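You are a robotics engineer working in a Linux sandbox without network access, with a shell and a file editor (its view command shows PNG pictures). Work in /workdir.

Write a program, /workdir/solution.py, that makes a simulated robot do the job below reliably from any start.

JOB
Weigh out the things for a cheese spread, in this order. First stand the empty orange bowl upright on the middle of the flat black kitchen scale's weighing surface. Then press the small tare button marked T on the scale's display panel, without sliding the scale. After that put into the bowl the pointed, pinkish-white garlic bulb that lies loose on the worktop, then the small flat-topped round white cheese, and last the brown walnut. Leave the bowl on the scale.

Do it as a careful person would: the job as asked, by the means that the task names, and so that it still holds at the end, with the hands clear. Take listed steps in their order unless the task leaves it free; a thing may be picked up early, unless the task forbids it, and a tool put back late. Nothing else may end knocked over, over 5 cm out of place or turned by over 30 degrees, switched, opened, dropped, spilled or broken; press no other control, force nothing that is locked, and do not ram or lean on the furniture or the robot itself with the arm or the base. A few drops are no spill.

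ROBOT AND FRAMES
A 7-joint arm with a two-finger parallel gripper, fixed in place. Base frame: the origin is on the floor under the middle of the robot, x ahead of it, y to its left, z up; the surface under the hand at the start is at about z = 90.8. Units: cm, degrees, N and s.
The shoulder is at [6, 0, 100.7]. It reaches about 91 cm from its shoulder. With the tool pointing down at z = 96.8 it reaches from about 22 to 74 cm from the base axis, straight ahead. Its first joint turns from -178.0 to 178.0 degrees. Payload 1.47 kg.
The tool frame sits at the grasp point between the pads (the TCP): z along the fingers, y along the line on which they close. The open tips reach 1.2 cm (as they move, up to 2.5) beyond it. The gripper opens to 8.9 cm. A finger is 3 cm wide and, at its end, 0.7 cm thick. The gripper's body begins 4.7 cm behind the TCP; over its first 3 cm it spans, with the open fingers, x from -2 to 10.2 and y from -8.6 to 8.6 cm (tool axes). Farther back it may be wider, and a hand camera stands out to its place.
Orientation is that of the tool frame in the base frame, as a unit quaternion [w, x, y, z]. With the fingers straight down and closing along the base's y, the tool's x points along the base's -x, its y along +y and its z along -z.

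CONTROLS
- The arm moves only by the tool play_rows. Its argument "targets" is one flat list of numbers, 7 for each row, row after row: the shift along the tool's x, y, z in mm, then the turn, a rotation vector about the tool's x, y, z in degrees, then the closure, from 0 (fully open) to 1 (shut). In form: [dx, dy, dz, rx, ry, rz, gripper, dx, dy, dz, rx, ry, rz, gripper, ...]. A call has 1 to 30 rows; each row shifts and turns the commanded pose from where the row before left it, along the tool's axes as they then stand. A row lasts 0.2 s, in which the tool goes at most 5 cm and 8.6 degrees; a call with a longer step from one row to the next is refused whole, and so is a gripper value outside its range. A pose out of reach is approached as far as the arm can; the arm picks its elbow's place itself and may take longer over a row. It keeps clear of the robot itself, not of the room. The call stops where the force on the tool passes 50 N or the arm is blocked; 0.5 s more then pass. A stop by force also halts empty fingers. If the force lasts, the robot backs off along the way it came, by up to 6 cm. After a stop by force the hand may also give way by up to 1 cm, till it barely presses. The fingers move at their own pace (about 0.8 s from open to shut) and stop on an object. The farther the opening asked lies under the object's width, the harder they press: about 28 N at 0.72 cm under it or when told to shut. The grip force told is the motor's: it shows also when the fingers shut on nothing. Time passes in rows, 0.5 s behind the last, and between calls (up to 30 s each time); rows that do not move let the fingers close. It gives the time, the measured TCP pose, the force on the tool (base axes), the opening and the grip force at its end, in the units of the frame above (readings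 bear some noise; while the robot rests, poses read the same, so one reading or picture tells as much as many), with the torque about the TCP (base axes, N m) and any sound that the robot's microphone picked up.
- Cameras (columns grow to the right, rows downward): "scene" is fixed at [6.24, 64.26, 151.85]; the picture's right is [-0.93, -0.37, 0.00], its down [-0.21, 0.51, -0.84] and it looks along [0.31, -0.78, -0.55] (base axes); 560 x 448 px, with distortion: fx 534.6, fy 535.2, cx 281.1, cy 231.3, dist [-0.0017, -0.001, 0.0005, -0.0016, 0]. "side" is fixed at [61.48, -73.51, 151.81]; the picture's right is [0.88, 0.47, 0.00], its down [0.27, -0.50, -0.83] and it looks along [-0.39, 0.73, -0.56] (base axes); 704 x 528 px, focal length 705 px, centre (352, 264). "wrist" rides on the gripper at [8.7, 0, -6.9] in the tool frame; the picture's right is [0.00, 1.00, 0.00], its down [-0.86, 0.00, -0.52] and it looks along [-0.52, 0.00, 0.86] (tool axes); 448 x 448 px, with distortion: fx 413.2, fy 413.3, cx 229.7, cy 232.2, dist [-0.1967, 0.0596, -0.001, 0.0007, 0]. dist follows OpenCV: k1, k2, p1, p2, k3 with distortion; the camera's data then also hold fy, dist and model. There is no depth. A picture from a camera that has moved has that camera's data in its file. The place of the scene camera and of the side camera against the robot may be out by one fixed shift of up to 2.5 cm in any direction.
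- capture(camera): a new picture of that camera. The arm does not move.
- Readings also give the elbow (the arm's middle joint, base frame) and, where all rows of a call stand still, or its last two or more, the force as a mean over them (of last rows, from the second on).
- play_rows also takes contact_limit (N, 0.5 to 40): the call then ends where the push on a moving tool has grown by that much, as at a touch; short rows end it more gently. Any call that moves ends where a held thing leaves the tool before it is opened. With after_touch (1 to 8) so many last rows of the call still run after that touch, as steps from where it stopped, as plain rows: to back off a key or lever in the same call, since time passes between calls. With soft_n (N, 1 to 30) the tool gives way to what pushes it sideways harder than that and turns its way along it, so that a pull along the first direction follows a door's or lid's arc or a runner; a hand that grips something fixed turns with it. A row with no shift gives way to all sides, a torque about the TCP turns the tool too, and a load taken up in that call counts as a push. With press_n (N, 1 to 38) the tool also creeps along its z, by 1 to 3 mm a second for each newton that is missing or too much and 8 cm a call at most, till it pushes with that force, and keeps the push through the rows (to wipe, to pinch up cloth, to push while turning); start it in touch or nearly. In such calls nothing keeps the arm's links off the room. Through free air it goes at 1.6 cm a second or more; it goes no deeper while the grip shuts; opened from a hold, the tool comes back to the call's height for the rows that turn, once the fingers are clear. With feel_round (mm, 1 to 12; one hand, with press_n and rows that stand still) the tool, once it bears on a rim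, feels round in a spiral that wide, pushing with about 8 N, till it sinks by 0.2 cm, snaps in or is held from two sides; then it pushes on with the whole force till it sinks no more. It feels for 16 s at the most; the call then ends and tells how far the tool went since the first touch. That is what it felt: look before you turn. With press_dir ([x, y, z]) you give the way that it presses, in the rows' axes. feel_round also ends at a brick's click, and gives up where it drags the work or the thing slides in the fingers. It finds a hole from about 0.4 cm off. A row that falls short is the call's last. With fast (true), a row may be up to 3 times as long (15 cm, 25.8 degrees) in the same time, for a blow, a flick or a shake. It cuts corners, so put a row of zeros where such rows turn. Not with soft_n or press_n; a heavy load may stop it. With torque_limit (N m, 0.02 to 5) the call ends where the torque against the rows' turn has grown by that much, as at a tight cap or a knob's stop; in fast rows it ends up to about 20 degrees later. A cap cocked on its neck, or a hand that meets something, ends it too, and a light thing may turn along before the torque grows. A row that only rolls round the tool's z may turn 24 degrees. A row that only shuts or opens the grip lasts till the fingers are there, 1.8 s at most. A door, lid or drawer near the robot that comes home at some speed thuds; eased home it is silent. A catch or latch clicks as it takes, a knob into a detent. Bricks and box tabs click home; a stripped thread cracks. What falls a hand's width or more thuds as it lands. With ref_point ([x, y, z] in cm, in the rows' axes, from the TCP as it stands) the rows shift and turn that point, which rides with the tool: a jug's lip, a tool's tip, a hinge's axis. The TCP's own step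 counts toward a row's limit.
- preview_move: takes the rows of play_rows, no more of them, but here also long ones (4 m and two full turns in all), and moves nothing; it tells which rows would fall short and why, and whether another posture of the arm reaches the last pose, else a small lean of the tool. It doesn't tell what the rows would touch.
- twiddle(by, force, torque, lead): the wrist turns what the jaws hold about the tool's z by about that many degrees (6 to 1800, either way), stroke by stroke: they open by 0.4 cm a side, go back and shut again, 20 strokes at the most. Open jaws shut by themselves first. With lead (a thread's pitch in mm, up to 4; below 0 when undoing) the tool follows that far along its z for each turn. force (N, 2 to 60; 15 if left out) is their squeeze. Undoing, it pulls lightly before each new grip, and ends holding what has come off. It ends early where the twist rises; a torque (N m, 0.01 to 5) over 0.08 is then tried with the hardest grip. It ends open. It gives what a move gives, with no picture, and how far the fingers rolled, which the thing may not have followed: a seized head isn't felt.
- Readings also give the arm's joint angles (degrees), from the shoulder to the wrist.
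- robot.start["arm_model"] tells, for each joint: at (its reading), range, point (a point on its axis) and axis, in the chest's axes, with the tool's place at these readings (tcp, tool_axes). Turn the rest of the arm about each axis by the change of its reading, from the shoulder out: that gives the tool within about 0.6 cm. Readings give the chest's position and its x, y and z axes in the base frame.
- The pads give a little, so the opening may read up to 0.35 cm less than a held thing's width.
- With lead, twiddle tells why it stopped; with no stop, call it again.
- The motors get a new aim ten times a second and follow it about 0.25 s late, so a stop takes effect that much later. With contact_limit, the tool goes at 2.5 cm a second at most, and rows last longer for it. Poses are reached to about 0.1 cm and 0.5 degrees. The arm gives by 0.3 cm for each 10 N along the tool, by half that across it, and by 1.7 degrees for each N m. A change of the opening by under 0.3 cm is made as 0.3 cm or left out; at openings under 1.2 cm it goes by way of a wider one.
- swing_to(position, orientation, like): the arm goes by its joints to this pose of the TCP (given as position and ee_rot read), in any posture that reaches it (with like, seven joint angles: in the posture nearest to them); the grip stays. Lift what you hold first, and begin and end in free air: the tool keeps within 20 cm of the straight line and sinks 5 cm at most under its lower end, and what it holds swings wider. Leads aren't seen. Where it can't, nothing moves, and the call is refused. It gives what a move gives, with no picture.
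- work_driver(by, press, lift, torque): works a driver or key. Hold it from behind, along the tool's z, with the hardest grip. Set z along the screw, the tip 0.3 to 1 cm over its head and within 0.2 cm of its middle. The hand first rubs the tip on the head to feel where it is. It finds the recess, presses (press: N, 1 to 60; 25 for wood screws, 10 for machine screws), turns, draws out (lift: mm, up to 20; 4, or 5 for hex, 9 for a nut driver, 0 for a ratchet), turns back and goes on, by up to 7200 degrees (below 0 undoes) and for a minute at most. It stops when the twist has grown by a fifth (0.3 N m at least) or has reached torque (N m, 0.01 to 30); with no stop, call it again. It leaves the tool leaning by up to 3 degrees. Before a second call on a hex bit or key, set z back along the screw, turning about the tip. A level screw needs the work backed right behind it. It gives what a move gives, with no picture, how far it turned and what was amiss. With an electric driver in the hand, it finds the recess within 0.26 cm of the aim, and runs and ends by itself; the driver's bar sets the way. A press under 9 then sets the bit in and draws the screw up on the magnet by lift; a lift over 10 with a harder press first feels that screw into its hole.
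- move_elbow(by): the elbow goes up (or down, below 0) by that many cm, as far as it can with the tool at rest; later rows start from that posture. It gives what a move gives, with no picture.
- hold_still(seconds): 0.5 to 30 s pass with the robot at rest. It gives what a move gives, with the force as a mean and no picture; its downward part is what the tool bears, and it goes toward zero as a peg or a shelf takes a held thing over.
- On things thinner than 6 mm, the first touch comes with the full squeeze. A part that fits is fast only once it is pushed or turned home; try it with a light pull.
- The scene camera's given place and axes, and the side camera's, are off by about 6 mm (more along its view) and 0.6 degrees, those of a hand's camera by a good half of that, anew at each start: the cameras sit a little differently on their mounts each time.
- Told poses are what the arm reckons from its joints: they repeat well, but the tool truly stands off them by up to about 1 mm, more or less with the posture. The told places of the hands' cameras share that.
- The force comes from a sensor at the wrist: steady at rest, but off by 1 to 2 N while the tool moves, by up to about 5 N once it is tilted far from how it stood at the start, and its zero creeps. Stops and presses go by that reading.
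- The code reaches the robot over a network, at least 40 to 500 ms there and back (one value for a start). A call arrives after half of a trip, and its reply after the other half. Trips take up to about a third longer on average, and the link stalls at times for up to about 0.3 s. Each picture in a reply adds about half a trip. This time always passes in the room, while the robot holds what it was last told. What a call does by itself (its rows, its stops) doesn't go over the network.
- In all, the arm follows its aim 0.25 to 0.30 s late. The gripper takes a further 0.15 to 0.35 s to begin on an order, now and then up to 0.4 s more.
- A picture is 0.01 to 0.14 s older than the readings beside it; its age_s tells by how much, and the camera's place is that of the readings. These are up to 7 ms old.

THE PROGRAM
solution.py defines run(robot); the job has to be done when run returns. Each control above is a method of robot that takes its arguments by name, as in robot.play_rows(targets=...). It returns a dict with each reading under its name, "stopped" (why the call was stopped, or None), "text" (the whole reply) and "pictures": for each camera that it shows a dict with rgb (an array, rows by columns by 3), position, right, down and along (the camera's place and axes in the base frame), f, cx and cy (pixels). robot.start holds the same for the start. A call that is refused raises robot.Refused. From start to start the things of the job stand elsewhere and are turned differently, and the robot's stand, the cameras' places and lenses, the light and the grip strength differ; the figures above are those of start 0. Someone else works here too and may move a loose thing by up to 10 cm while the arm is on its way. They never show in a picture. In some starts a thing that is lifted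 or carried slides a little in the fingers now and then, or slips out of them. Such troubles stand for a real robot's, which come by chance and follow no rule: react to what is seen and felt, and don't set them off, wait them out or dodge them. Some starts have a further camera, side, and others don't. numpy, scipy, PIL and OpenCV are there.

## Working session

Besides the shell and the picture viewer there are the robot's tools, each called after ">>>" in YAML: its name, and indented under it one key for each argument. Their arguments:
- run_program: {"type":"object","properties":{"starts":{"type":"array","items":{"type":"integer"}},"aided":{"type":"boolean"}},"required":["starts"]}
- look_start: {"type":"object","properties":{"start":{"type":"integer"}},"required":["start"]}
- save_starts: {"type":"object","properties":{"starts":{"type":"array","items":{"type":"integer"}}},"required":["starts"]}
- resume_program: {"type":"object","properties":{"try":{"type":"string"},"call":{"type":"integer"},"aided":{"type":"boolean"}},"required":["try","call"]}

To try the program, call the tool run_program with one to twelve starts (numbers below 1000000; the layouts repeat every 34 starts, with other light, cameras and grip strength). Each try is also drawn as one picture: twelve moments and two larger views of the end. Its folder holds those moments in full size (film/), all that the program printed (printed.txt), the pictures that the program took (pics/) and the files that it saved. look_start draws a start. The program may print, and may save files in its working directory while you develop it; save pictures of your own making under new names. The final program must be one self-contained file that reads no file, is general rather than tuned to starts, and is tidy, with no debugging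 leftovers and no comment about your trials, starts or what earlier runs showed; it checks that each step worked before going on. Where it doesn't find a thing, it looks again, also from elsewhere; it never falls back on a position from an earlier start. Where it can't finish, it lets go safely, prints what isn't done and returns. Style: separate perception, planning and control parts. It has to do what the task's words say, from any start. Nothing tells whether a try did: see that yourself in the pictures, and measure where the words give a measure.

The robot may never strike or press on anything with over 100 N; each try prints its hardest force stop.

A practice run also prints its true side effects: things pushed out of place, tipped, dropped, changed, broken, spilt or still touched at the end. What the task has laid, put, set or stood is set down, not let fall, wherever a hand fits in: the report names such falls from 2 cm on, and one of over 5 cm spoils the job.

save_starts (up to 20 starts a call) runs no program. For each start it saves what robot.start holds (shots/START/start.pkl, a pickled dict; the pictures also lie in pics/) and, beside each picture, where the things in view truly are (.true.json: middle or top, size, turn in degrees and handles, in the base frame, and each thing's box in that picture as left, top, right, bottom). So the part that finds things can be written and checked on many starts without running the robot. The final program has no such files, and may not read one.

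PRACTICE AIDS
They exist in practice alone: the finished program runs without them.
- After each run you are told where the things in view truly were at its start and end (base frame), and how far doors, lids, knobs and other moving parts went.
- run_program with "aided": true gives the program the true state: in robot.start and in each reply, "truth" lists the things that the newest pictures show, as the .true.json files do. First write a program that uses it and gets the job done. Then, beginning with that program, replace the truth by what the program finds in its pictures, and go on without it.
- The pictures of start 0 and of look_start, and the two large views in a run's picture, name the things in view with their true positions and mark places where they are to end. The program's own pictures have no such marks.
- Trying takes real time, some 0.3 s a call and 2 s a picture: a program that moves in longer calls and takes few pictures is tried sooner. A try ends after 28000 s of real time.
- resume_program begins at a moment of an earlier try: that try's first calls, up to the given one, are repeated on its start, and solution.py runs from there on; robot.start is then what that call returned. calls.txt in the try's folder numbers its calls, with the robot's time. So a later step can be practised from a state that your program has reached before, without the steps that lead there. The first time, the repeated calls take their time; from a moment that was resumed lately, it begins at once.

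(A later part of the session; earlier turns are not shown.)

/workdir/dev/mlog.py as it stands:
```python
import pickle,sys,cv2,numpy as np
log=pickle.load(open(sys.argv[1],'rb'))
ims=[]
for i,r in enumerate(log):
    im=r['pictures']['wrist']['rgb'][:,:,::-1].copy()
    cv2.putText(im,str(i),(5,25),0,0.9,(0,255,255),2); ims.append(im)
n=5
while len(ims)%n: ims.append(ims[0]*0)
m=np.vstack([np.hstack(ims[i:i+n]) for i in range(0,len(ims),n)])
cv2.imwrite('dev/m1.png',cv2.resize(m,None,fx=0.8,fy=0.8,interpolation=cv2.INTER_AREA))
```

View /workdir/dev/m1.png

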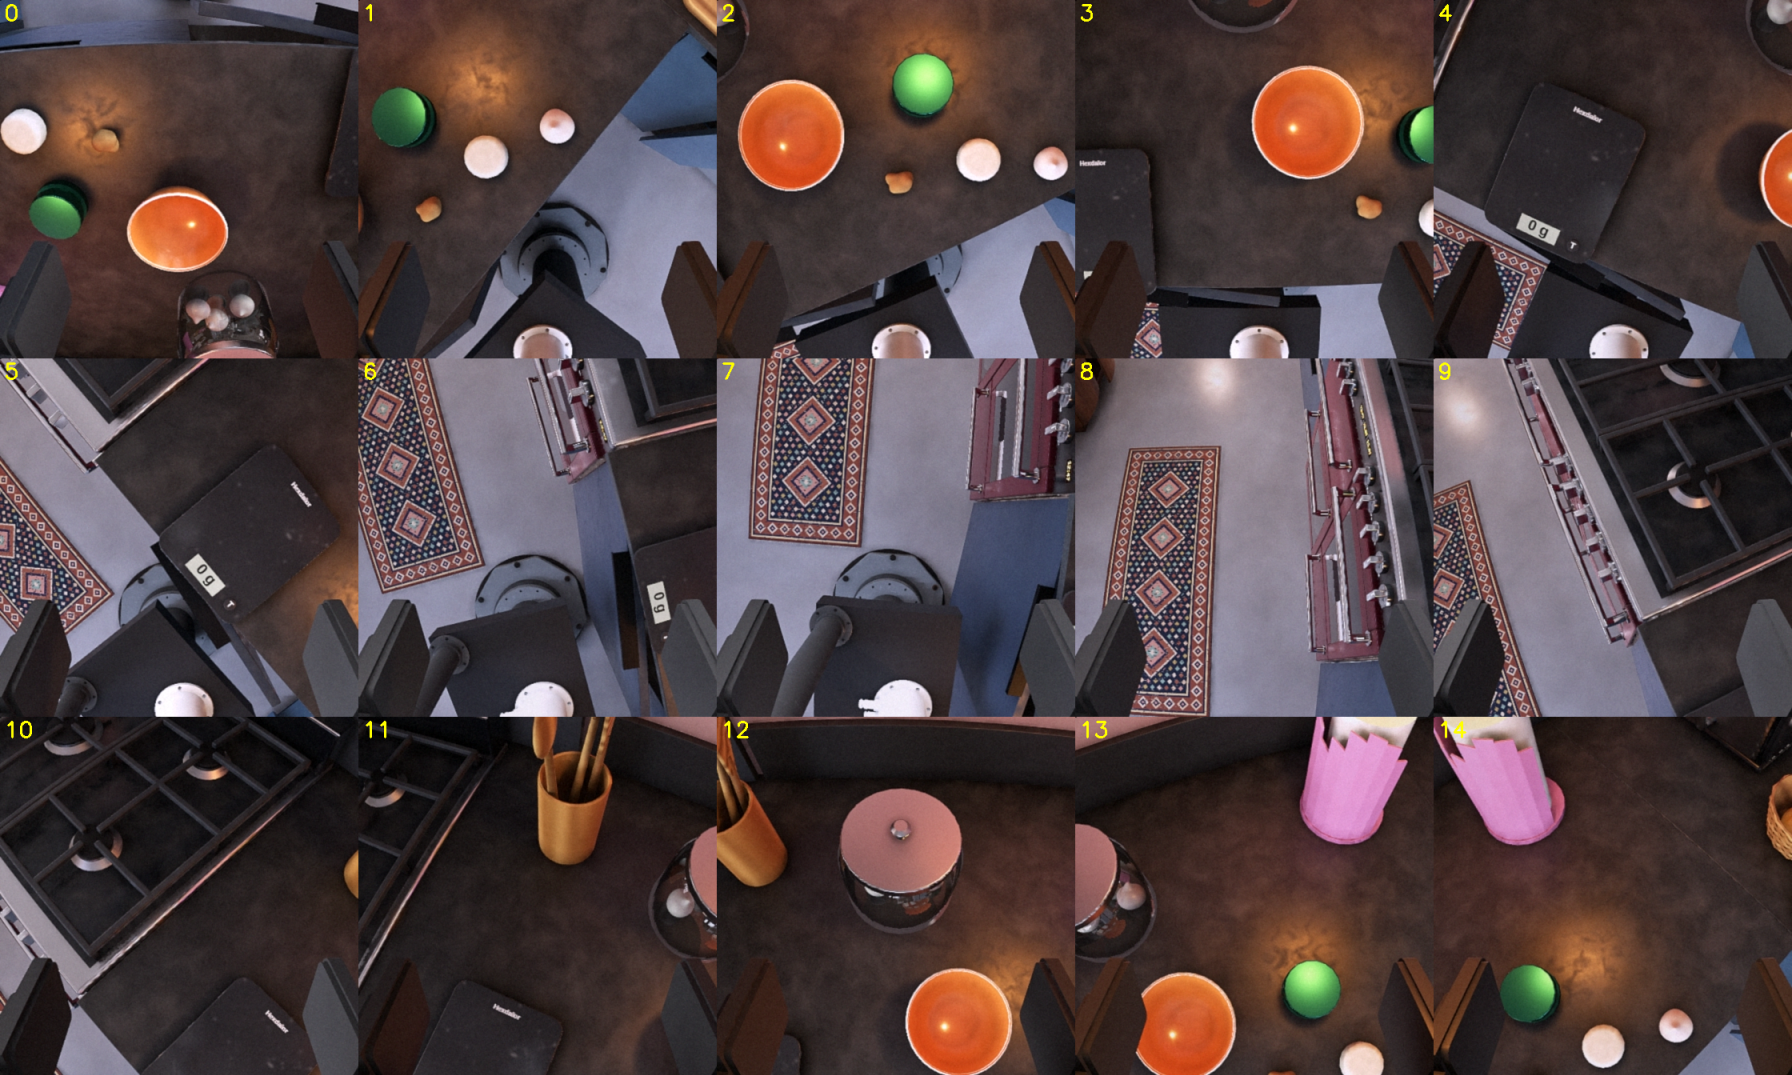

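View /workdir/runs/004_start0/film.png

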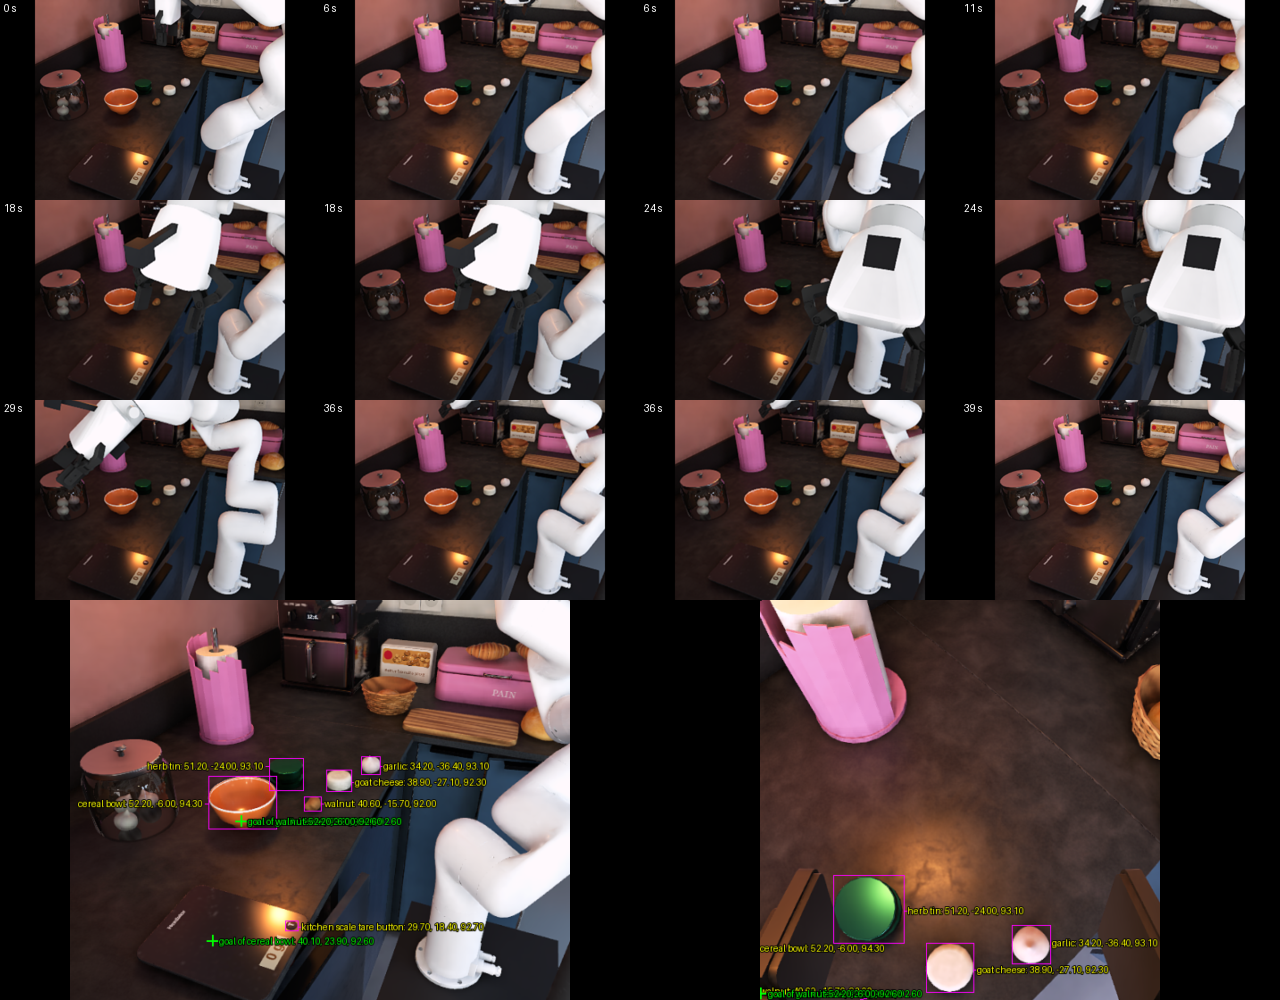

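```bash
cd /workdir; cat > dev/common.py <<'E'
import numpy as np, pickle, time
from scipy.spatial.transform import Rotation as Rot
def tool_frame(az, tilt=0.0, roll=0.0):
    base = np.array([[1,0,0],[0,-1,0],[0,0,-1.0]])
    return (Rot.from_euler('z',az,degrees=True)*Rot.from_euler('y',-tilt,degrees=True)).as_matrix()@base@Rot.from_euler('z',roll,degrees=True).as_matrix()
def quat(R):
    x,y,z,w=Rot.from_matrix(R).as_quat(); return [w,x,y,z]
def pose(r):
    w,x,y,z=r['ee_rot']; return np.array(r['position'],float),Rot.from_quat([x,y,z,w]).as_matrix()
def rows_to(p0,R0,p1,R1,g,step=4):
    rv=Rot.from_matrix(R0.T@R1).as_rotvec()
    n=int(max(1,np.ceil(np.linalg.norm(p1-p0)/step),np.ceil(np.degrees(np.linalg.norm(rv))/8)))
    out=[];R=R0
    for i in range(n):
        out+= list(R.T@(p1-p0)/n*10)+list(np.degrees(rv)/n)+[g]
        R=R@Rot.from_rotvec(rv/n).as_matrix()
    return [float(v) for v in out]
def azim(p): return float(np.degrees(np.arctan2(p[1],p[0]-6)))
class A:
    def __init__(s,robot):
        s.robot=robot; s.r=robot.start; s.g=0.0; s.log=[]; s.truth={}; s.upd(robot.start)
    def upd(s,r):
        for t in r.get('truth') or []:
            if t['name']=='garlic' and t.get('tilt')!=16 and 'garlic' in s.truth and np.linalg.norm(np.array(t['centre'])-s.truth['garlic']['centre'])>15: continue
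            s.truth[t['name']]=t
    def show(s,tag):
        r=s.r; print(tag,'t',r['t'],r['position'],'F',r['force'],'T',r['wrist_torque'],'w',r['width'],'gf',r['grasp_force'],r['stopped'],[l for l in r['text'].split('\n') if l.split(':')[0] not in('t','position','ee_rot','force','wrist_torque','width','grasp_force','joint angles','elbow','chest position','chest axes',"joints allow a turn about the tool's z of")])
    def swing(s,p,R,roll=0):
        s.r=s.robot.swing_to(position=[float(v) for v in p],orientation=quat(R),like=[azim(p),-10,0,80,0,80,-roll]); s.upd(s.r)
    def go(s,p,R=None,step=4,**k):
        p0,R0=pose(s.r)
        rows=rows_to(p0,R0,np.array(p,float),R0 if R is None else R,s.g,step)
        for i in range(0,len(rows),210):
            s.r=s.robot.play_rows(targets=rows[i:i+210],**k)
            if s.r['stopped']: break
        s.upd(s.r)
    def grip(s,g,n=1):
        s.g=g; s.r=s.robot.play_rows(targets=[0,0,0,0,0,0,g]*n); s.upd(s.r)
    def pic(s,cam='wrist'):
        c=s.robot.capture(camera=cam); r=dict(s.r); r['pictures']=c['pictures']; r['truth']=c.get('truth'); s.log.append(r); s.upd(c); return c
    def save(s): pickle.dump(s.log,open('log.pkl','wb'))
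    def P(s,n):
        t=s.truth[n]; return np.array(t.get('centre',t.get('top')),float)
E
cat > dev/e2.py <<'E'
def look(a,target,dist,tilt,az=None,roll=0):
    az=azim(target) if az is None else az
    R=tool_frame(az,tilt,roll)
    along=R@np.array([-0.52,0,0.855])
    p=target-along*dist-R@np.array([8.7,0,-6.9])
    a.go(p,R); a.show('look'); a.pic()
def run(robot):
    a=A(robot)
    p,R=pose(a.r)
    a.swing([42,0,125],tool_frame(0,20))
    b=a.P('cereal bowl')
    look(a,b,26,31)
    look(a,b,26,70)
    look(a,b,24,92)
    a.go([42,0,125],tool_frame(0,20))
    look(a,a.P('kitchen scale'),30,31)
    look(a,a.P('kitchen scale tare button'),16,10)
    a.go([42,0,125],tool_frame(0,20))
    for n in ('walnut','goat cheese','garlic'):
        look(a,a.P(n),20,0)
        look(a,a.P(n),20,0,roll=90)
        a.go(pose(a.r)[0]+[0,0,8])
    a.go([42,0,125],tool_frame(0,20))
    for g in (0.3,0.6,0.85,1):
        a.grip(g); a.show('g%.2f'%g); a.pic()
    a.save()
E
cat dev/common.py dev/e2.py > solution.py
```

```text
(no output)
```

>>> run_program:
  starts: [0]
  aided: true

```text
start 0: the program ran to its end; ended at 55 s after 37 calls; force stops 0; side effects: none; picture: runs/005_start0/film.png
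truly, at the start (base frame, cm): cereal bowl middle [52.2, -6.0, 94.3], turned -92.0 degrees; kitchen scale pan top [40.1, 23.9, 92.6], turned -89.0 degrees; kitchen scale tare button middle [29.7, 18.4, 92.7], slid to -0.0 (shut 0.0, open 0.2); garlic middle [34.2, -36.4, 93.1], turned -135.0 degrees; goat cheese middle [38.9, -27.1, 92.3], turned 127.0 degrees; walnut middle [40.6, -15.7, 92.0], turned -99.0 degrees; herb tin middle [51.2, -24.0, 93.1], turned 1.0 degrees; kitchen scale middle [38.3, 23.9, 91.7], turned -89.0 degrees
truly, at the end (base frame, cm): cereal bowl middle [52.2, -6.0, 94.3], turned -92.0 degrees; kitchen scale pan top [40.1, 23.9, 92.6], turned -89.0 degrees; kitchen scale tare button middle [29.7, 18.4, 92.7], slid to -0.0 (shut 0.0, open 0.2); garlic middle [34.2, -36.4, 93.1], turned -135.0 degrees; goat cheese middle [38.9, -27.1, 92.3], turned 127.0 degrees; walnut middle [40.6, -15.7, 92.0], turned -99.0 degrees; garlic jar lid middle [73.7, 2.2, 106.4], turned -179.0 degrees; kitchen scale middle [38.3, 23.9, 91.7], turned -89.0 degrees; herb tin middle [51.2, -24.0, 93.1], turned 1.0 degrees; garlic jar middle [73.7, 2.2, 97.8], turned -179.0 degrees
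truly, parts that move: kitchen scale tare button slides from 0 (shut) to 2 (open) mm: -0 at the start, -0 to -0 on the way, -0 at the end
look t 5.6 [48.45, -5.63, 109.96] F [0.2, 0.2, -0.4] T [-0.01, 0.01, -0.05] w 8.89 gf 0.1 None []
look t 8.5 [39.52, -4.37, 104.04] F [0.8, 0.5, -0.2] T [0.0, 0.02, -0.14] w 8.89 gf 0.1 None []
look t 10.0 [39.3, -4.33, 102.23] F [0.9, 0.3, -0.8] T [0.0, -0.05, -0.14] w 8.89 gf 0.0 None ["out of reach, approached as far as the arm can: row 2 (row 2: the arm would meet the robot's body; short by 2.2 cm and 7.0 degrees)"]
look t 15.4 [35.33, 21.53, 111.27] F [0.1, 0.4, -0.5] T [-0.03, -0.01, -0.06] w 8.89 gf 0.1 None []
look t 17.4 [28.53, 17.57, 99.3] F [0.2, 0.5, 0.1] T [-0.08, 0.03, -0.02] w 8.89 gf 0.0 None []
look t 22.6 [42.23, -16.51, 102.29] F [0.3, 0.3, -0.1] T [-0.07, 0.03, 0.0] w 8.89 gf 0.1 None []
look t 26.1 [39.87, -17.24, 102.15] F [0.2, 0.3, 0.0] T [-0.05, 0.02, -0.01] w 8.89 gf 0.0 None []
look t 30.2 [40.31, -28.21, 102.51] F [0.0, 0.3, -0.2] T [-0.05, -0.02, 0.0] w 8.89 gf 0.2 None []
look t 33.7 [37.77, -28.34, 102.44] F [0.4, 0.2, -0.2] T [-0.04, 0.04, 0.0] w 8.89 gf 0.0 None []
look t 38.2 [35.25, -37.75, 103.21] F [0.3, 0.5, -0.3] T [-0.07, 0.04, -0.01] w 8.89 gf 0.0 None []
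look t 41.7 [32.87, -37.4, 103.34] F [0.1, 0.3, 0.2] T [-0.05, 0.02, -0.01] w 8.89 gf 0.0 None []
g0.30 t 48.8 [42.0, 0.02, 125.01] F [0.4, 0.5, -0.6] T [-0.06, 0.03, -0.05] w 6.19 gf 0.1 None ['mean force: [0.49, 0.45, -0.63]']
g0.60 t 50.7 [42.0, 0.02, 125.01] F [0.6, 0.4, -0.7] T [-0.05, 0.04, -0.05] w 3.6 gf 0.0 None ['mean force: [0.51, 0.45, -0.6]']
g0.85 t 52.5 [42.0, 0.02, 125.01] F [0.5, 0.3, -0.6] T [-0.04, 0.04, -0.05] w 1.29 gf 0.0 None ['mean force: [0.53, 0.47, -0.61]']
g1.00 t 54.2 [42.0, 0.02, 125.01] F [0.6, 0.5, -0.7] T [-0.07, 0.04, -0.06] w 0.0 gf 22.8 None ['mean force: [0.55, 0.46, -0.59]']
```

```bash
cd /workdir; python3 dev/mlog.py $(ls -d runs/* | tail -1)/log.pkl
```

```text
(no output)
```

View /workdir/dev/m1.png

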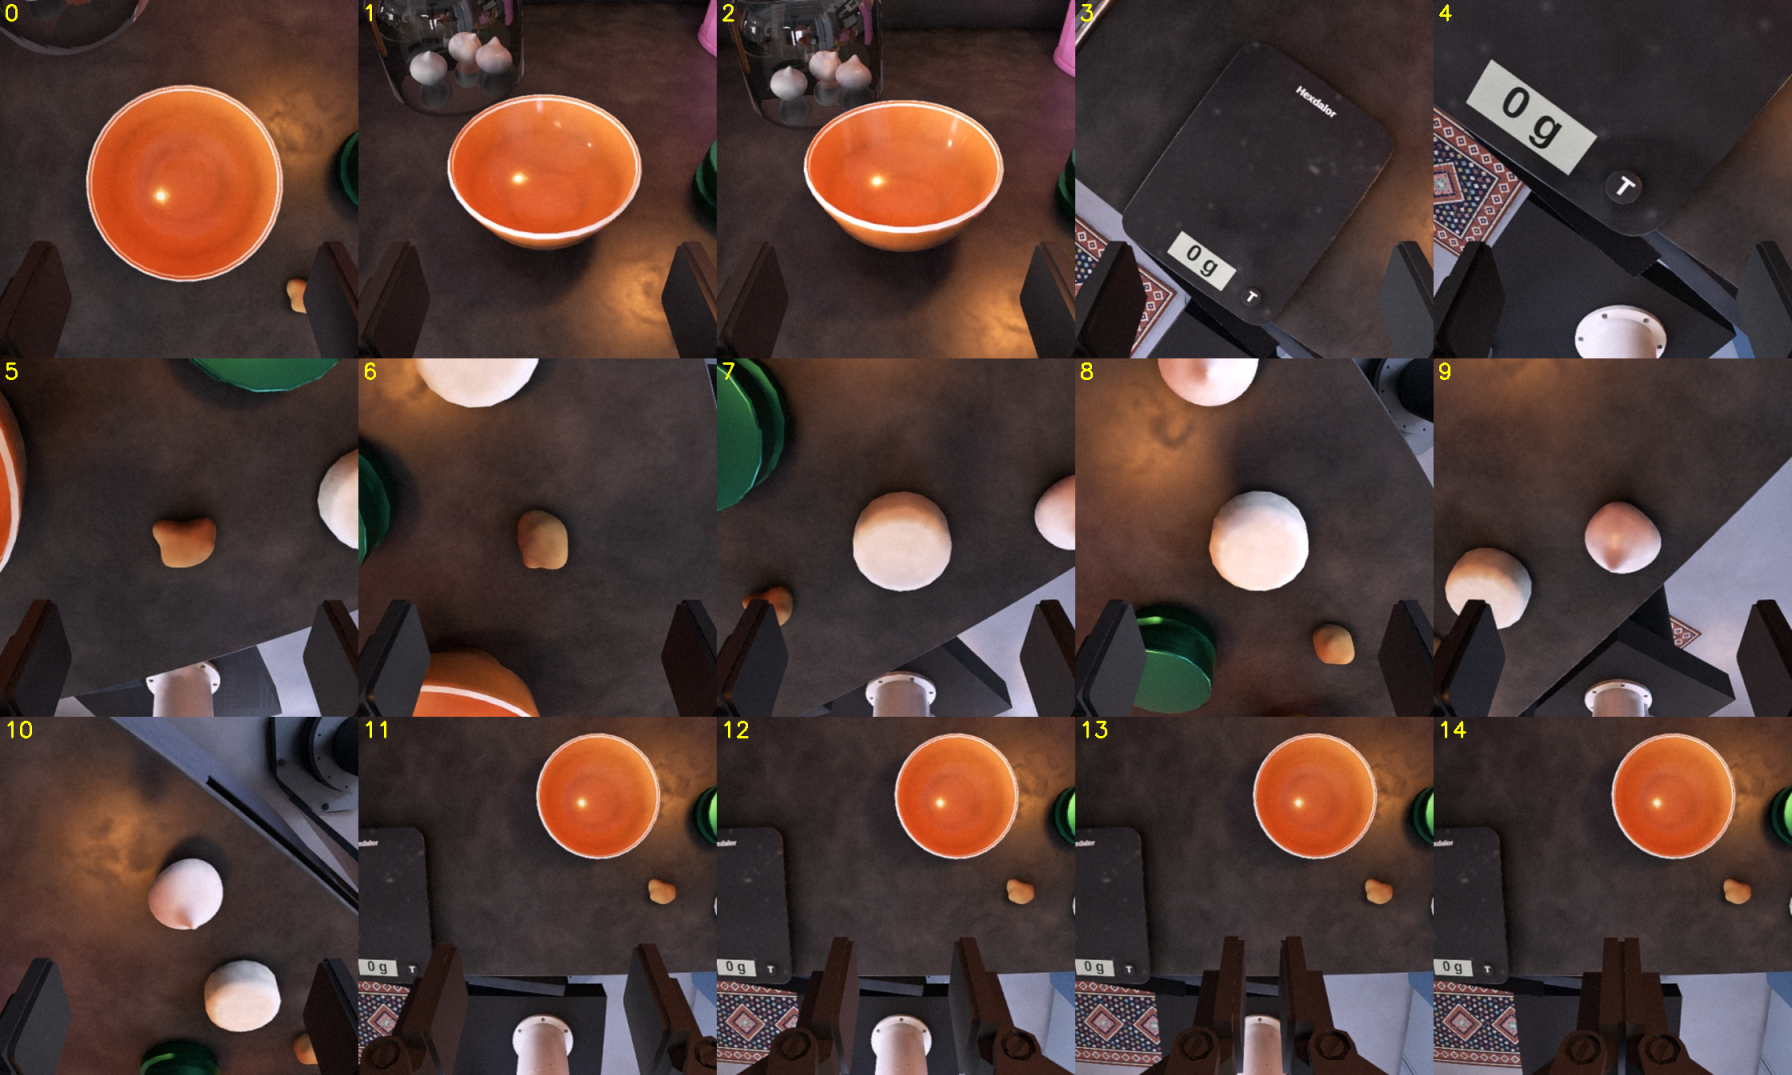

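```bash
cd /workdir; cat > dev/cam.py <<'E'
import numpy as np, cv2
class Cam:
    def __init__(s,p):
        s.rgb=p['rgb']; s.o=np.array(p['position'],float)
        R=np.array([p['right'],p['down'],p['along']],float)
        u,_,vt=np.linalg.svd(R); s.R=u@vt
        s.K=np.array([[p['f'],0,p['cx']],[0,p.get('fy',p['f']),p['cy']],[0,0,1.]])
        s.d=np.array(p.get('dist',np.zeros(5)),float)
    def proj(s,P):
        P=np.asarray(P,float); q=(P-s.o)@s.R.T
        x=q[...,0]/q[...,2]; y=q[...,1]/q[...,2]; r2=x*x+y*y
        k1,k2,p1,p2,k3=s.d; g=1+r2*(k1+r2*(k2+r2*k3))
        return np.stack([s.K[0,0]*(x*g+2*p1*x*y+p2*(r2+2*x*x))+s.K[0,2], s.K[1,1]*(y*g+p1*(r2+2*y*y)+2*p2*x*y)+s.K[1,2]],-1)
    def ray(s,uv):
        uv=np.asarray(uv,float); n=cv2.undistortPointsIter(uv.reshape(-1,1,2),s.K,s.d,None,None,(3,30,1e-9)).reshape(-1,2)
        d=np.c_[n,np.ones(len(n))]@s.R; return (d/np.linalg.norm(d,axis=1)[:,None]).reshape(uv.shape[:-1]+(3,))
    def onz(s,uv,z):
        d=s.ray(uv); return s.o+d*((z-s.o[2])/d[...,2])[...,None]
    def ortho(s,c,yaw,w,h,res,z):
        a=np.radians(yaw); ex=np.array([np.cos(a),np.sin(a),0]); ey=np.array([-np.sin(a),np.cos(a),0])
        u,v=np.meshgrid(np.arange(-w/2,w/2,res),-np.arange(-h/2,h/2,res))
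        P=np.array([c[0],c[1],z])+u[...,None]*ex+v[...,None]*ey
        m=s.proj(P).astype(np.float32)
        return cv2.remap(s.rgb,m[...,0],m[...,1],cv2.INTER_CUBIC)
E
cat > dev/prof.py <<'E'
import sys; sys.path.insert(0,'dev')
from cam import *; import pickle
log=pickle.load(open('runs/005_start0/log.pkl','rb'))
c=Cam(log[0]['pictures']['wrist'])
def mask(c):
    h=cv2.cvtColor(c.rgb,cv2.COLOR_RGB2HSV); m=(c.rgb[...,0]>95).astype(np.uint8)
    n,l=cv2.connectedComponents(m); return l==l[200,230]
m=mask(c); ct=max(cv2.findContours(m.astype(np.uint8),0,1)[0],key=len)[:,0]
P=c.onz(ct,97.6); print('rim',cv2.fitEllipse(P[:,:2].astype(np.float32)))
for k in (1,2):
    c=Cam(log[k]['pictures']['wrist']); m=mask(c)
    out=[]
    for z in np.arange(97.5,90.7,-0.5):
        for r in np.arange(7.5,0,-0.05):
            t=np.linspace(0,2*np.pi,100); uv=c.proj(np.c_[52.2+r*.975*np.cos(t),-6+r*1.025*np.sin(t),z+0*t]).round().astype(int)
            if m[uv[:,1],uv[:,0]].mean()>0.97: break
        out.append((round(z-90.8,1),round(r,2)))
    print([(float(a),float(b)) for a,b in out])
ims=[Cam(log[k]['pictures']['wrist']).ortho([38.3,23.9],-89,20,26,0.03,92.6) for k in (3,4)]
for im in ims:
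    for i in range(-9,10):
        cv2.line(im,(int((10+i)/.03),0),(int((10+i)/.03),12 if i else 30),(0,255,0),1)
    for i in range(-12,13):
        cv2.line(im,(0,int((13+i)/.03)),(12 if i else 30,int((13+i)/.03)),(0,255,0),1)
im=np.hstack(ims); im=(255*(im/255.)**0.6).astype(np.uint8)
cv2.imwrite('dev/m1.png',im[...,::-1])
E
python3 dev/prof.py
```

```text
rim ((53.44655227661133, -8.377126693725586), (12.7125825881958, 21.312938690185547), 23.874177932739258)
[(6.7, 6.5), (6.2, 6.4), (5.7, 6.25), (5.2, 6.1), (4.7, 5.9), (4.2, 5.7), (3.7, 5.5), (3.2, 5.25), (2.7, 5.0), (2.2, 4.75), (1.7, 4.45), (1.2, 4.2), (0.7, 3.9), (0.2, 3.6)]
[(6.7, 6.55), (6.2, 6.4), (5.7, 6.25), (5.2, 6.05), (4.7, 5.9), (4.2, 5.7), (3.7, 5.5), (3.2, 5.2), (2.7, 4.9), (2.2, 4.6), (1.7, 4.3), (1.2, 3.95), (0.7, 3.6), (0.2, 3.25)]
```

View /workdir/dev/m1.png

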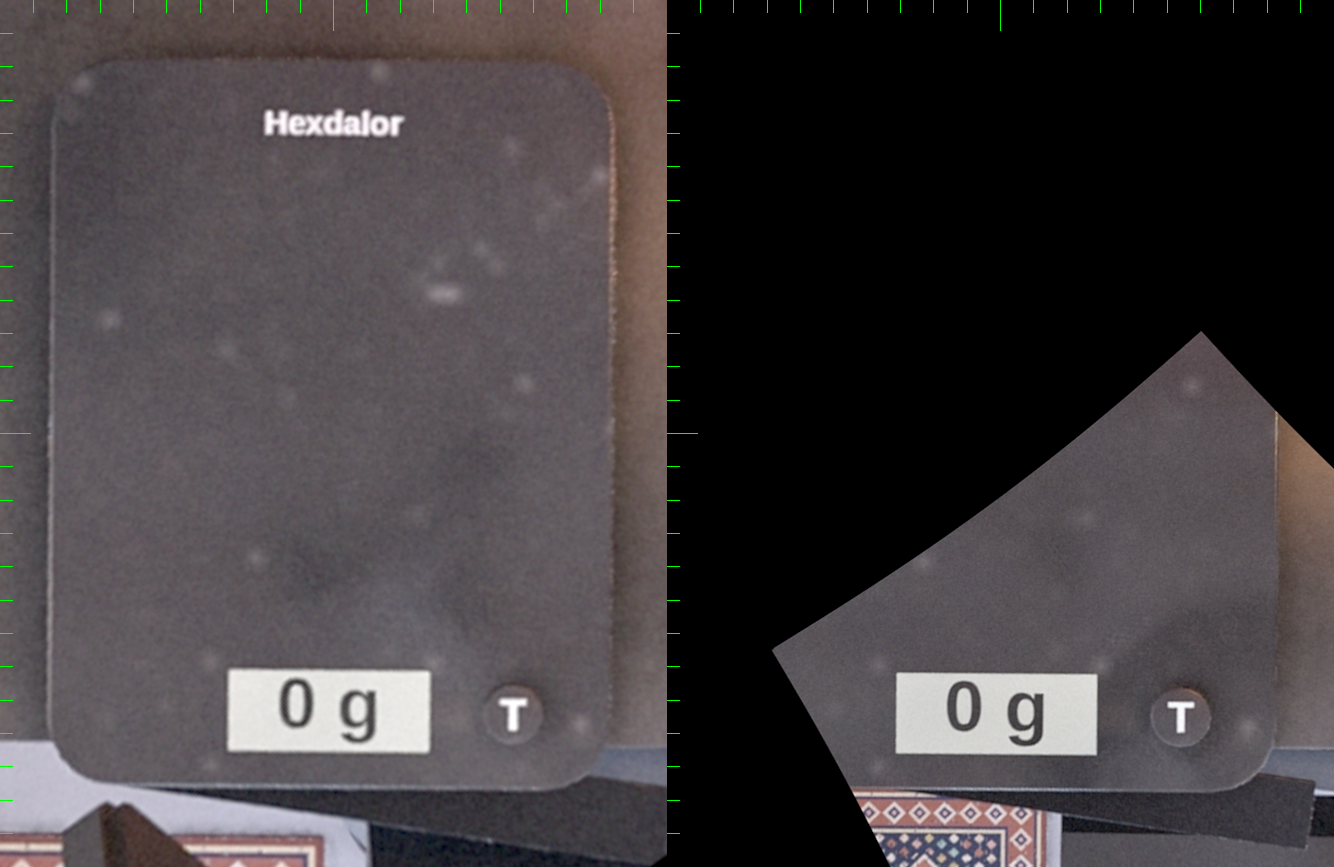

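```bash
cd /workdir; cat > dev/e3.py <<'E'
Z=np.array([0,0,1.0])
def unit(a): return np.array([np.cos(np.radians(a)),np.sin(np.radians(a)),0])
def G(w): return float(np.clip(1-w/8.9,0,1))
def tr(a,n):
    t=a.truth[n]; print('   ',n,t.get('centre'),t.get('tilt'),t.get('yaw'))
def run(robot):
    a=A(robot)
    a.swing([42,0,120],tool_frame(0,0))
    b=a.P('cereal bowl'); pan=a.P('kitchen scale pan'); z0=pan[2]-1.8
    phi=-90
    R=tool_frame(0,0)
    R=Rot.from_rotvec(np.cross(Z,unit(phi))*np.radians(15)).as_matrix()@R
    g=np.array([b[0],b[1],z0+6.8])+unit(phi)*6.55
    a.grip(G(4)); a.go(g-R[:,2]*10,R); a.pic()
    a.go(g,contact_limit=5); a.show('at rim'); a.pic()
    a.grip(1); a.show('shut'); a.pic(); tr(a,'cereal bowl')
    a.grip(1,3); a.show('still')
    a.go(g+Z*6,step=1.5); a.grip(1,3); a.show('lift'); a.pic(); a.pic('side'); a.pic('scene'); tr(a,'cereal bowl')
    g2=g+pan-np.array([b[0],b[1],z0])
    a.go(g2+Z*4,step=2); a.grip(1,3); a.show('over'); a.pic(); tr(a,'cereal bowl')
    a.go(g2-Z*1,step=0.3,contact_limit=3); a.show('down'); print(g2); a.pic(); tr(a,'cereal bowl')
    a.grip(G(3.5)); a.show('open'); a.go(pose(a.r)[0]-R[:,2]*8); a.pic(); tr(a,'cereal bowl')
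    T=a.P('kitchen scale tare button')
    a.go(pose(a.r)[0]+Z*8)
    a.grip(1)
    out=T-pan; yaw=np.degrees(np.arctan2(out[1],out[0])); print('yaw',yaw)
    yaw=-90
    R=tool_frame(yaw,0)
    a.go(T+Z*16,R); a.show('above T'); print(a.r['joint angles']); a.pic()
    a.go(T+Z*4); a.pic()
    a.go(T+Z*1.5,step=0.15,contact_limit=2); a.show('touch'); print(a.truth['kitchen scale tare button']); a.pic(); print(a.truth['kitchen scale tare button'])
    for i in range(3):
        a.go(pose(a.r)[0]-Z*0.15,contact_limit=6); a.grip(1,3); a.show('press'); print(a.truth['kitchen scale tare button']['now'])
        if a.r['force'][2]>9: break
    a.go(T+Z*16); a.pic()
    a.grip(0)
    for n,w,dz in (('garlic',4.8,2.6),('goat cheese',6.0,2.3),('walnut',3.1,2.7)):
        c=a.P(n); R=tool_frame(azim(c)+(50 if n!='walnut' else 90),0)
        a.go(np.array([c[0],c[1],z0+18]),R); a.grip(G(min(8.9,w+2.4)))
        g=np.array([c[0],c[1],z0+dz])
        a.go(g+Z*4); a.go(g,contact_limit=4); a.show('at '+n); a.pic()
        for ww in np.arange(w+0.6,w-1.5,-0.31):
            a.grip(G(ww)); a.show('  ask %.2f'%ww)
            if a.r['grasp_force']>3: break
        a.go(g+Z*12); a.grip(a.g,3); a.show('lifted'); a.pic(); tr(a,n)
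        R=tool_frame(0,0)
        a.go([pan[0],pan[1],z0+15],R); a.pic(); tr(a,n)
        a.go([pan[0],pan[1],z0+9]);
        a.go([pan[0],pan[1],z0+3],step=0.3,contact_limit=3); a.show('in bowl'); a.pic(); tr(a,n)
        a.grip(G(a.r['width']+1.0)); a.show('released'); tr(a,n)
        a.go([pan[0],pan[1],z0+20]); a.pic(); tr(a,n); tr(a,'cereal bowl')
    a.save()
E
cat dev/common.py dev/e3.py > solution.py
```

```text
(no output)
```

>>> run_program:
  starts: [0]
  aided: true

```text
start 0: the program ran to its end; ended at 144 s after 100 calls; force stops 0; side effects: none; picture: runs/006_start0/film.png
truly, at the start (base frame, cm): cereal bowl middle [52.2, -6.0, 94.3], turned -92.0 degrees; kitchen scale pan top [40.1, 23.9, 92.6], turned -89.0 degrees; kitchen scale tare button middle [29.7, 18.4, 92.7], slid to -0.0 (shut 0.0, open 0.2); garlic middle [34.2, -36.4, 93.1], turned -135.0 degrees; goat cheese middle [38.9, -27.1, 92.3], turned 127.0 degrees; walnut middle [40.6, -15.7, 92.0], turned -99.0 degrees; herb tin middle [51.2, -24.0, 93.1], turned 1.0 degrees; kitchen scale middle [38.3, 23.9, 91.7], turned -89.0 degrees
truly, at the end (base frame, cm): cereal bowl middle [38.9, 24.0, 96.1], turned -102.0 degrees; kitchen scale pan top [40.1, 23.9, 92.6], turned -89.0 degrees; kitchen scale tare button middle [29.7, 18.4, 92.7], slid to -0.0 (shut 0.0, open 0.2); garlic middle [40.6, 24.1, 96.4], turned -139.0 degrees; goat cheese middle [36.1, 23.8, 98.1], turned 108.0 degrees; walnut middle [43.2, 23.3, 98.5], turned 1.0 degrees; kitchen scale middle [38.3, 23.9, 91.7], turned -89.0 degrees; garlic jar lid middle [73.7, 2.2, 106.4], turned -179.0 degrees; garlic middle [73.4, 5.7, 93.4], turned 27.0 degrees; garlic jar middle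 [73.7, 2.2, 97.8], turned -179.0 degrees
truly, parts that move: kitchen scale tare button slides from 0 (shut) to 2 (open) mm: -0 at the start, -0 to 2 on the way, -0 at the end; pan cupboard right door turns from 0 (shut) to 92 (open) degrees: 0 at the start, 0 to 0 on the way, 0 at the end
[0.07, 0.2, 0.12]']
lifted t 106.8 [38.91, -27.08, 105.11] F [0.3, 0.2, -0.8] T [-0.03, 0.04, -0.02] w 5.84 gf 4.8 None ['mean force: [0.3, 0.3, -0.79]']
    goat cheese [38.9, -27.1, 104.4] 0 127.0
    goat cheese [40.0, 24.0, 104.9] 0 117.0
in bowl t 113.2 [40.17, 23.82, 99.8] F [0.2, 0.2, -0.7] T [-0.02, 0.03, 0.0] w 5.84 gf 4.3 stopped in row 2: the force on the tool changed by as much as was asked; the commanded pose now lies on the row's line, as far along as the tool got ["stopped in row 2: the force on the tool changed by as much as was asked; the commanded pose now lies on the row's line, as far along as the tool got"]
    goat cheese [39.8, 23.8, 99.6] 21 116.0
released t 114.9 [40.17, 23.81, 99.79] F [0.0, 0.2, -0.1] T [-0.03, 0.0, 0.0] w 6.79 gf 0.1 None ['mean force: [0.12, 0.21, -0.3]']
    goat cheese [37.5, 23.2, 98.1] 40 113.0
    goat cheese [37.5, 23.2, 98.1] 40 113.0
    cereal bowl [40.1, 23.9, 96.1] 0 -93.0
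at walnut t 124.5 [40.65, -15.68, 93.41] F [0.1, -0.2, 0.1] T [0.03, 0.01, 0.0] w 5.49 gf 0.0 None []
  ask 3.70 t 126.2 [40.66, -15.68, 93.45] F [0.1, -0.2, 0.0] T [0.03, 0.01, 0.0] w 3.67 gf 0.1 None ['mean force: [0.16, -0.16, -0.03]']
  ask 3.39 t 127.6 [40.66, -15.68, 93.45] F [0.1, -0.2, 0.0] T [0.02, 0.02, 0.0] w 3.39 gf 0.0 None ['mean force: [0.17, -0.16, 0.0]']
  ask 3.08 t 129.1 [40.66, -15.68, 93.45] F [0.1, -0.2, -0.1] T [0.03, 0.01, 0.0] w 3.08 gf 0.0 None ['mean force: [0.14, -0.18, -0.01]']
  ask 2.77 t 130.6 [40.66, -15.68, 93.46] F [0.2, -0.2, 0.2] T [0.04, 0.03, 0.0] w 2.97 gf 6.4 None ['mean force: [0.11, -0.17, 0.05]']
lifted t 133.5 [40.65, -15.68, 105.51] F [0.3, 0.1, -0.6] T [-0.02, 0.03, -0.01] w 2.97 gf 5.1 None ['mean force: [0.31, -0.03, -0.58]']
    walnut [40.5, -15.7, 104.1] 46 -99.0
    walnut [40.0, 23.8, 104.3] 46 -164.0
in bowl t 140.1 [40.84, 23.67, 101.69] F [0.5, 0.4, 0.1] T [-0.06, 0.05, 0.0] w 2.87 gf 3.6 stopped in row 2: the force on the tool changed by as much as was asked; the commanded pose now lies on the row's line, as far along as the tool got ["stopped in row 2: the force on the tool changed by as much as was asked; the commanded pose now lies on the row's line, as far along as the tool got"]
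    walnut [41.2, 23.7, 101.5] 88 -130.0
released t 142.5 [40.83, 23.82, 101.61] F [0.2, 0.1, -0.2] T [-0.02, 0.02, 0.0] w 3.85 gf 0.0 None ['mean force: [0.22, 0.16, -0.23]']
    walnut [43.2, 23.3, 98.5] 128 1.0
    walnut [43.2, 23.3, 98.5] 128 1.0
    cereal bowl [38.9, 24.0, 96.1] 0 -102.0
```

```bash
cd /workdir; head -c 7500 runs/006_start0/printed.txt | sed 's/the commanded pose now lies on the row.s line, as far along as the tool got//g; s/the force on the tool changed by as much as was asked//g' | cut -c1-220; cat > dev/mlog.py <<'E'
import pickle,sys,cv2,numpy as np
log=pickle.load(open(sys.argv[1],'rb'))
sel=[int(x) for x in sys.argv[2:]] or range(len(log))
ims=[]
for i in sel:
    r=log[i]
    im=list(r['pictures'].values())[0]['rgb'][:,:,::-1].copy()
    im=cv2.resize(im,(448,448))
    cv2.putText(im,str(i),(5,25),0,0.9,(0,255,255),2); ims.append(im)
n=5 if len(ims)<=15 else 7
while len(ims)%n: ims.append(ims[0]*0)
m=np.vstack([np.hstack(ims[i:i+n]) for i in range(0,len(ims),n)])
f=min(1,1750/m.shape[1])
cv2.imwrite('dev/m1.png',cv2.resize(m,None,fx=f,fy=f,interpolation=cv2.INTER_AREA))
E
python3 dev/mlog.py runs/006_start0/log.pkl
```

```text
at rim t 12.7 [52.2, -12.44, 97.55] F [0.0, 0.4, -0.5] T [-0.07, 0.03, -0.01] w 3.95 gf 0.2 None []
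shut t 14.5 [52.24, -12.32, 97.75] F [0.1, 2.0, 2.3] T [0.38, 0.01, 0.0] w 0.77 gf 28.1 None ['mean force: [0.17, 1.03, 0.89]']
    cereal bowl [52.2, -5.9, 94.4] 1 -91.0
still t 16.2 [52.24, -12.32, 97.75] F [0.0, 1.9, 2.4] T [0.39, 0.03, 0.0] w 0.77 gf 27.8 None ['mean force: [0.09, 1.92, 2.39]']
lift t 19.1 [52.16, -12.63, 103.42] F [0.0, 0.5, -2.7] T [-0.23, 0.01, -0.02] w 0.73 gf 28.1 None ['mean force: [-0.12, 0.4, -2.62]']
    cereal bowl [52.2, -6.3, 99.7] 5 -91.0
over t 25.5 [40.14, 17.42, 103.49] F [0.3, 0.5, -2.3] T [-0.25, 0.05, 0.0] w 0.66 gf 28.1 None ['mean force: [0.28, 0.58, -2.4]']
    cereal bowl [40.2, 23.8, 99.5] 5 -95.0
down t 29.1 [40.17, 17.39, 100.25] F [0.3, 0.6, -1.5] T [-0.04, 0.05, 0.02] w 0.66 gf 27.5 stopped in row 13: ;  ["stopped in row 13: ; "]
[40.1  17.35 99.4 ]
    cereal bowl [40.2, 23.8, 96.4] 5 -95.0
open t 31.0 [40.17, 17.37, 100.27] F [0.3, 0.2, -0.2] T [-0.05, 0.04, 0.0] w 3.53 gf 0.0 None ['mean force: [0.24, 0.23, -0.57]']
    cereal bowl [40.1, 23.5, 96.1] 0 -94.0
yaw -152.12804747359667
above T t 38.4 [29.76, 18.42, 108.71] F [0.1, 0.5, 0.0] T [-0.08, 0.0, -0.01] w 0.0 gf 20.3 None []
[-10.3, -43.0, 31.1, 126.9, 20.6, 91.7, 104.2]
touch t 43.9 [29.71, 18.37, 95.24] F [0.2, -0.1, 1.8] T [-0.03, 0.04, -0.01] w 0.0 gf 22.6 stopped in row 13: ;  ['heard: click', "stopped in row 13: ; "]
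{'name': 'kitchen scale tare button', 'centre': [29.7, 18.4, 92.7], 'handles': [[29.7, 18.4, 92.8]], 'moves': 'slides', 'axis': [0.0, 0.0, -1.0], 'now': 0.07, 'shut_open': [0.0, 0.2]}
{'name': 'kitchen scale tare button', 'centre': [29.7, 18.4, 92.7], 'handles': [[29.7, 18.4, 92.8]], 'moves': 'slides', 'axis': [0.0, 0.0, -1.0], 'now': 0.07, 'shut_open': [0.0, 0.2]}
press t 46.5 [29.71, 18.39, 95.15] F [-0.1, -0.2, 2.9] T [-0.03, 0.05, 0.01] w 0.0 gf 22.0 None ['mean force: [-0.06, -0.11, 2.91]']
0.17
press t 48.8 [29.71, 18.4, 95.12] F [-0.6, -0.4, 4.5] T [-0.07, 0.08, -0.01] w 0.0 gf 21.5 None ['mean force: [-0.58, -0.44, 4.43]']
0.2
press t 51.1 [29.71, 18.4, 95.11] F [-1.8, -1.2, 7.2] T [-0.07, 0.1, -0.01] w 0.0 gf 22.0 None ['mean force: [-1.7, -1.18, 7.29]']
0.2
at garlic t 63.7 [34.23, -36.34, 93.44] F [0.2, 0.3, -0.3] T [-0.04, 0.03, -0.01] w 7.21 gf 0.1 None []
  ask 5.40 t 65.3 [34.24, -36.33, 93.46] F [0.2, 0.1, -0.3] T [-0.02, 0.02, -0.01] w 5.39 gf 0.0 None ['mean force: [0.2, 0.22, -0.3]']
  ask 5.09 t 66.8 [34.25, -36.33, 93.46] F [0.1, 0.1, -0.2] T [-0.02, 0.02, -0.01] w 5.08 gf 0.1 None ['mean force: [0.19, 0.2, -0.29]']
  ask 4.78 t 68.3 [34.25, -36.33, 93.46] F [0.2, 0.2, -0.3] T [-0.02, 0.02, -0.01] w 4.79 gf 0.0 None ['mean force: [0.18, 0.19, -0.27]']
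  ask 4.47 t 69.8 [34.24, -36.33, 93.46] F [0.1, 0.1, -0.4] T [-0.02, 0.02, -0.01] w 4.48 gf 0.1 None ['mean force: [0.17, 0.14, -0.27]']
  ask 4.16 t 71.2 [34.24, -36.33, 93.48] F [0.1, 0.2, -0.1] T [-0.02, 0.03, 0.0] w 4.44 gf 7.2 None ['mean force: [0.16, 0.15, -0.15]']
lifted t 73.9 [34.19, -36.4, 105.33] F [0.1, 0.3, -0.5] T [-0.05, 0.02, -0.01] w 4.44 gf 6.8 None ['mean force: [0.18, 0.2, -0.49]']
    garlic [34.1, -36.4, 105.0] 16 -135.0
    garlic [40.0, 23.8, 105.3] 16 -133.0
in bowl t 84.2 [40.11, 23.96, 97.21] F [-0.1, 0.2, -0.5] T [-0.06, 0.0, -0.01] w 4.3 gf 5.2 stopped in row 11: ;  ["stopped in row 11: ; "]
    garlic [40.1, 24.0, 96.9] 18 -136.0
released t 85.8 [40.14, 23.98, 97.26] F [0.2, 0.3, 0.0] T [-0.06, 0.02, -0.01] w 5.32 gf 0.1 None ['mean force: [0.11, 0.18, -0.05]']
    garlic [40.1, 23.9, 96.4] 16 -139.0
    garlic [40.1, 23.9, 96.4] 16 -139.0
    cereal bowl [40.2, 23.9, 96.1] 0 -93.0
at goat cheese t 97.8 [38.9, -27.1, 93.05] F [0.0, 0.2, -0.2] T [-0.03, 0.0, -0.01] w 8.43 gf 0.0 None []
  ask 6.60 t 99.5 [38.92, -27.09, 93.07] F [0.0, 0.1, -0.1] T [-0.02, 0.0, -0.01] w 6.65 gf 0.0 None ['mean force: [0.13, 0.16, -0.06]']
  ask 6.29 t 100.9 [38.93, -27.08, 93.07] F [0.1, 0.3, -0.1] T [-0.04, 0.02, -0.01] w 6.23 gf 0.1 None ['mean force: [0.12, 0.17, -0.05]']
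  ask 5.98 t 102.4 [38.93, -27.08, 93.07] F [0.1, 0.2, -0.1] T [-0.03, 0.01, -0.01] w 5.95 gf 0.2 None ['mean force: [0.12, 0.15, -0.07]']
  ask 5.67 t 103.9 [38.93, -27.09, 93.08] F [0.0, 0.1, 0.4] T [0.01, 0.01, -0.01] w 5.84 gf 4.6 None ['mean force: [0.07, 0.2, 0.12]']
lifted t 106.8 [38.91, -27.08, 105.11] F [0.3, 0.2, -0.8] T [-0.03, 0.04, -0.02] w 5.84 gf 4.8 None ['mean force: [0.3, 0.3, -0.79]']
    goat cheese [38.9, -27.1, 104.4] 0 127.0
    goat cheese [40.0, 24.0, 104.9] 0 117.0
in bowl t 113.2 [40.17, 23.82, 99.8] F [0.2, 0.2, -0.7] T [-0.02, 0.03, 0.0] w 5.84 gf 4.3 stopped in row 2: ;  ["stopped in row 2: ; "]
    goat cheese [39.8, 23.8, 99.6] 21 116.0
released t 114.9 [40.17, 23.81, 99.79] F [0.0, 0.2, -0.1] T [-0.03, 0.0, 0.0] w 6.79 gf 0.1 None ['mean force: [0.12, 0.21, -0.3]']
    goat cheese [37.5, 23.2, 98.1] 40 113.0
    goat cheese [37.5, 23.2, 98.1] 40 113.0
    cereal bowl [40.1, 23.9, 96.1] 0 -93.0
at walnut t 124.5 [40.65, -15.68, 93.41] F [0.1, -0.2, 0.1] T [0.03, 0.01, 0.0] w 5.49 gf 0.0 None []
  ask 3.70 t 126.2 [40.66, -15.68, 93.45] F [0.1, -0.2, 0.0] T [0.03, 0.01, 0.0] w 3.67 gf 0.1 None ['mean force: [0.16, -0.16, -0.03]']
  ask 3.39 t 127.6 [40.66, -15.68, 93.45] F [0.1, -0.2, 0.0] T [0.02, 0.02, 0.0] w 3.39 gf 0.0 None ['mean force: [0.17, -0.16, 0.0]']
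  ask 3.08 t 129.1 [40.66, -15.68, 93.45] F [0.1, -0.2, -0.1] T [0.03, 0.01, 0.0] w 3.08 gf 0.0 None ['mean force: [0.14, -0.18, -0.01]']
  ask 2.77 t 130.6 [40.66, -15.68, 93.46] F [0.2, -0.2, 0.2] T [0.04, 0.03, 0.0] w 2.97 gf 6.4 None ['mean force: [0.11, -0.17, 0.05]']
lifted t 133.5 [40.65, -15.68, 105.51] F [0.3, 0.1, -0.6] T [-0.02, 0.03, -0.01] w 2.97 gf 5.1 None ['mean force: [0.31, -0.03, -0.58]']
    walnut [40.5, -15.7, 104.1] 46 -99.0
    walnut [40.0, 23.8, 104.3] 46 -164.0
in bowl t 140.1 [40.84, 23.67, 101.69] F [0.5, 0.4, 0.1] T [-0.06, 0.05, 0.0] w 2.87 gf 3.6 stopped in row 2: ;  ["stopped in row 2: ; "]
    walnut [41.2, 23.7, 101.5] 88 -130.0
released t 142.5 [40.83, 23.82, 101.61] F [0.2, 0.1, -0.2] T [-0.02, 0.02, 0.0] w 3.85 gf 0.0 None ['mean force: [0.22, 0.16, -0.23]']
    walnut [43.2, 23.3, 98.5] 128 1.0
    wal
```

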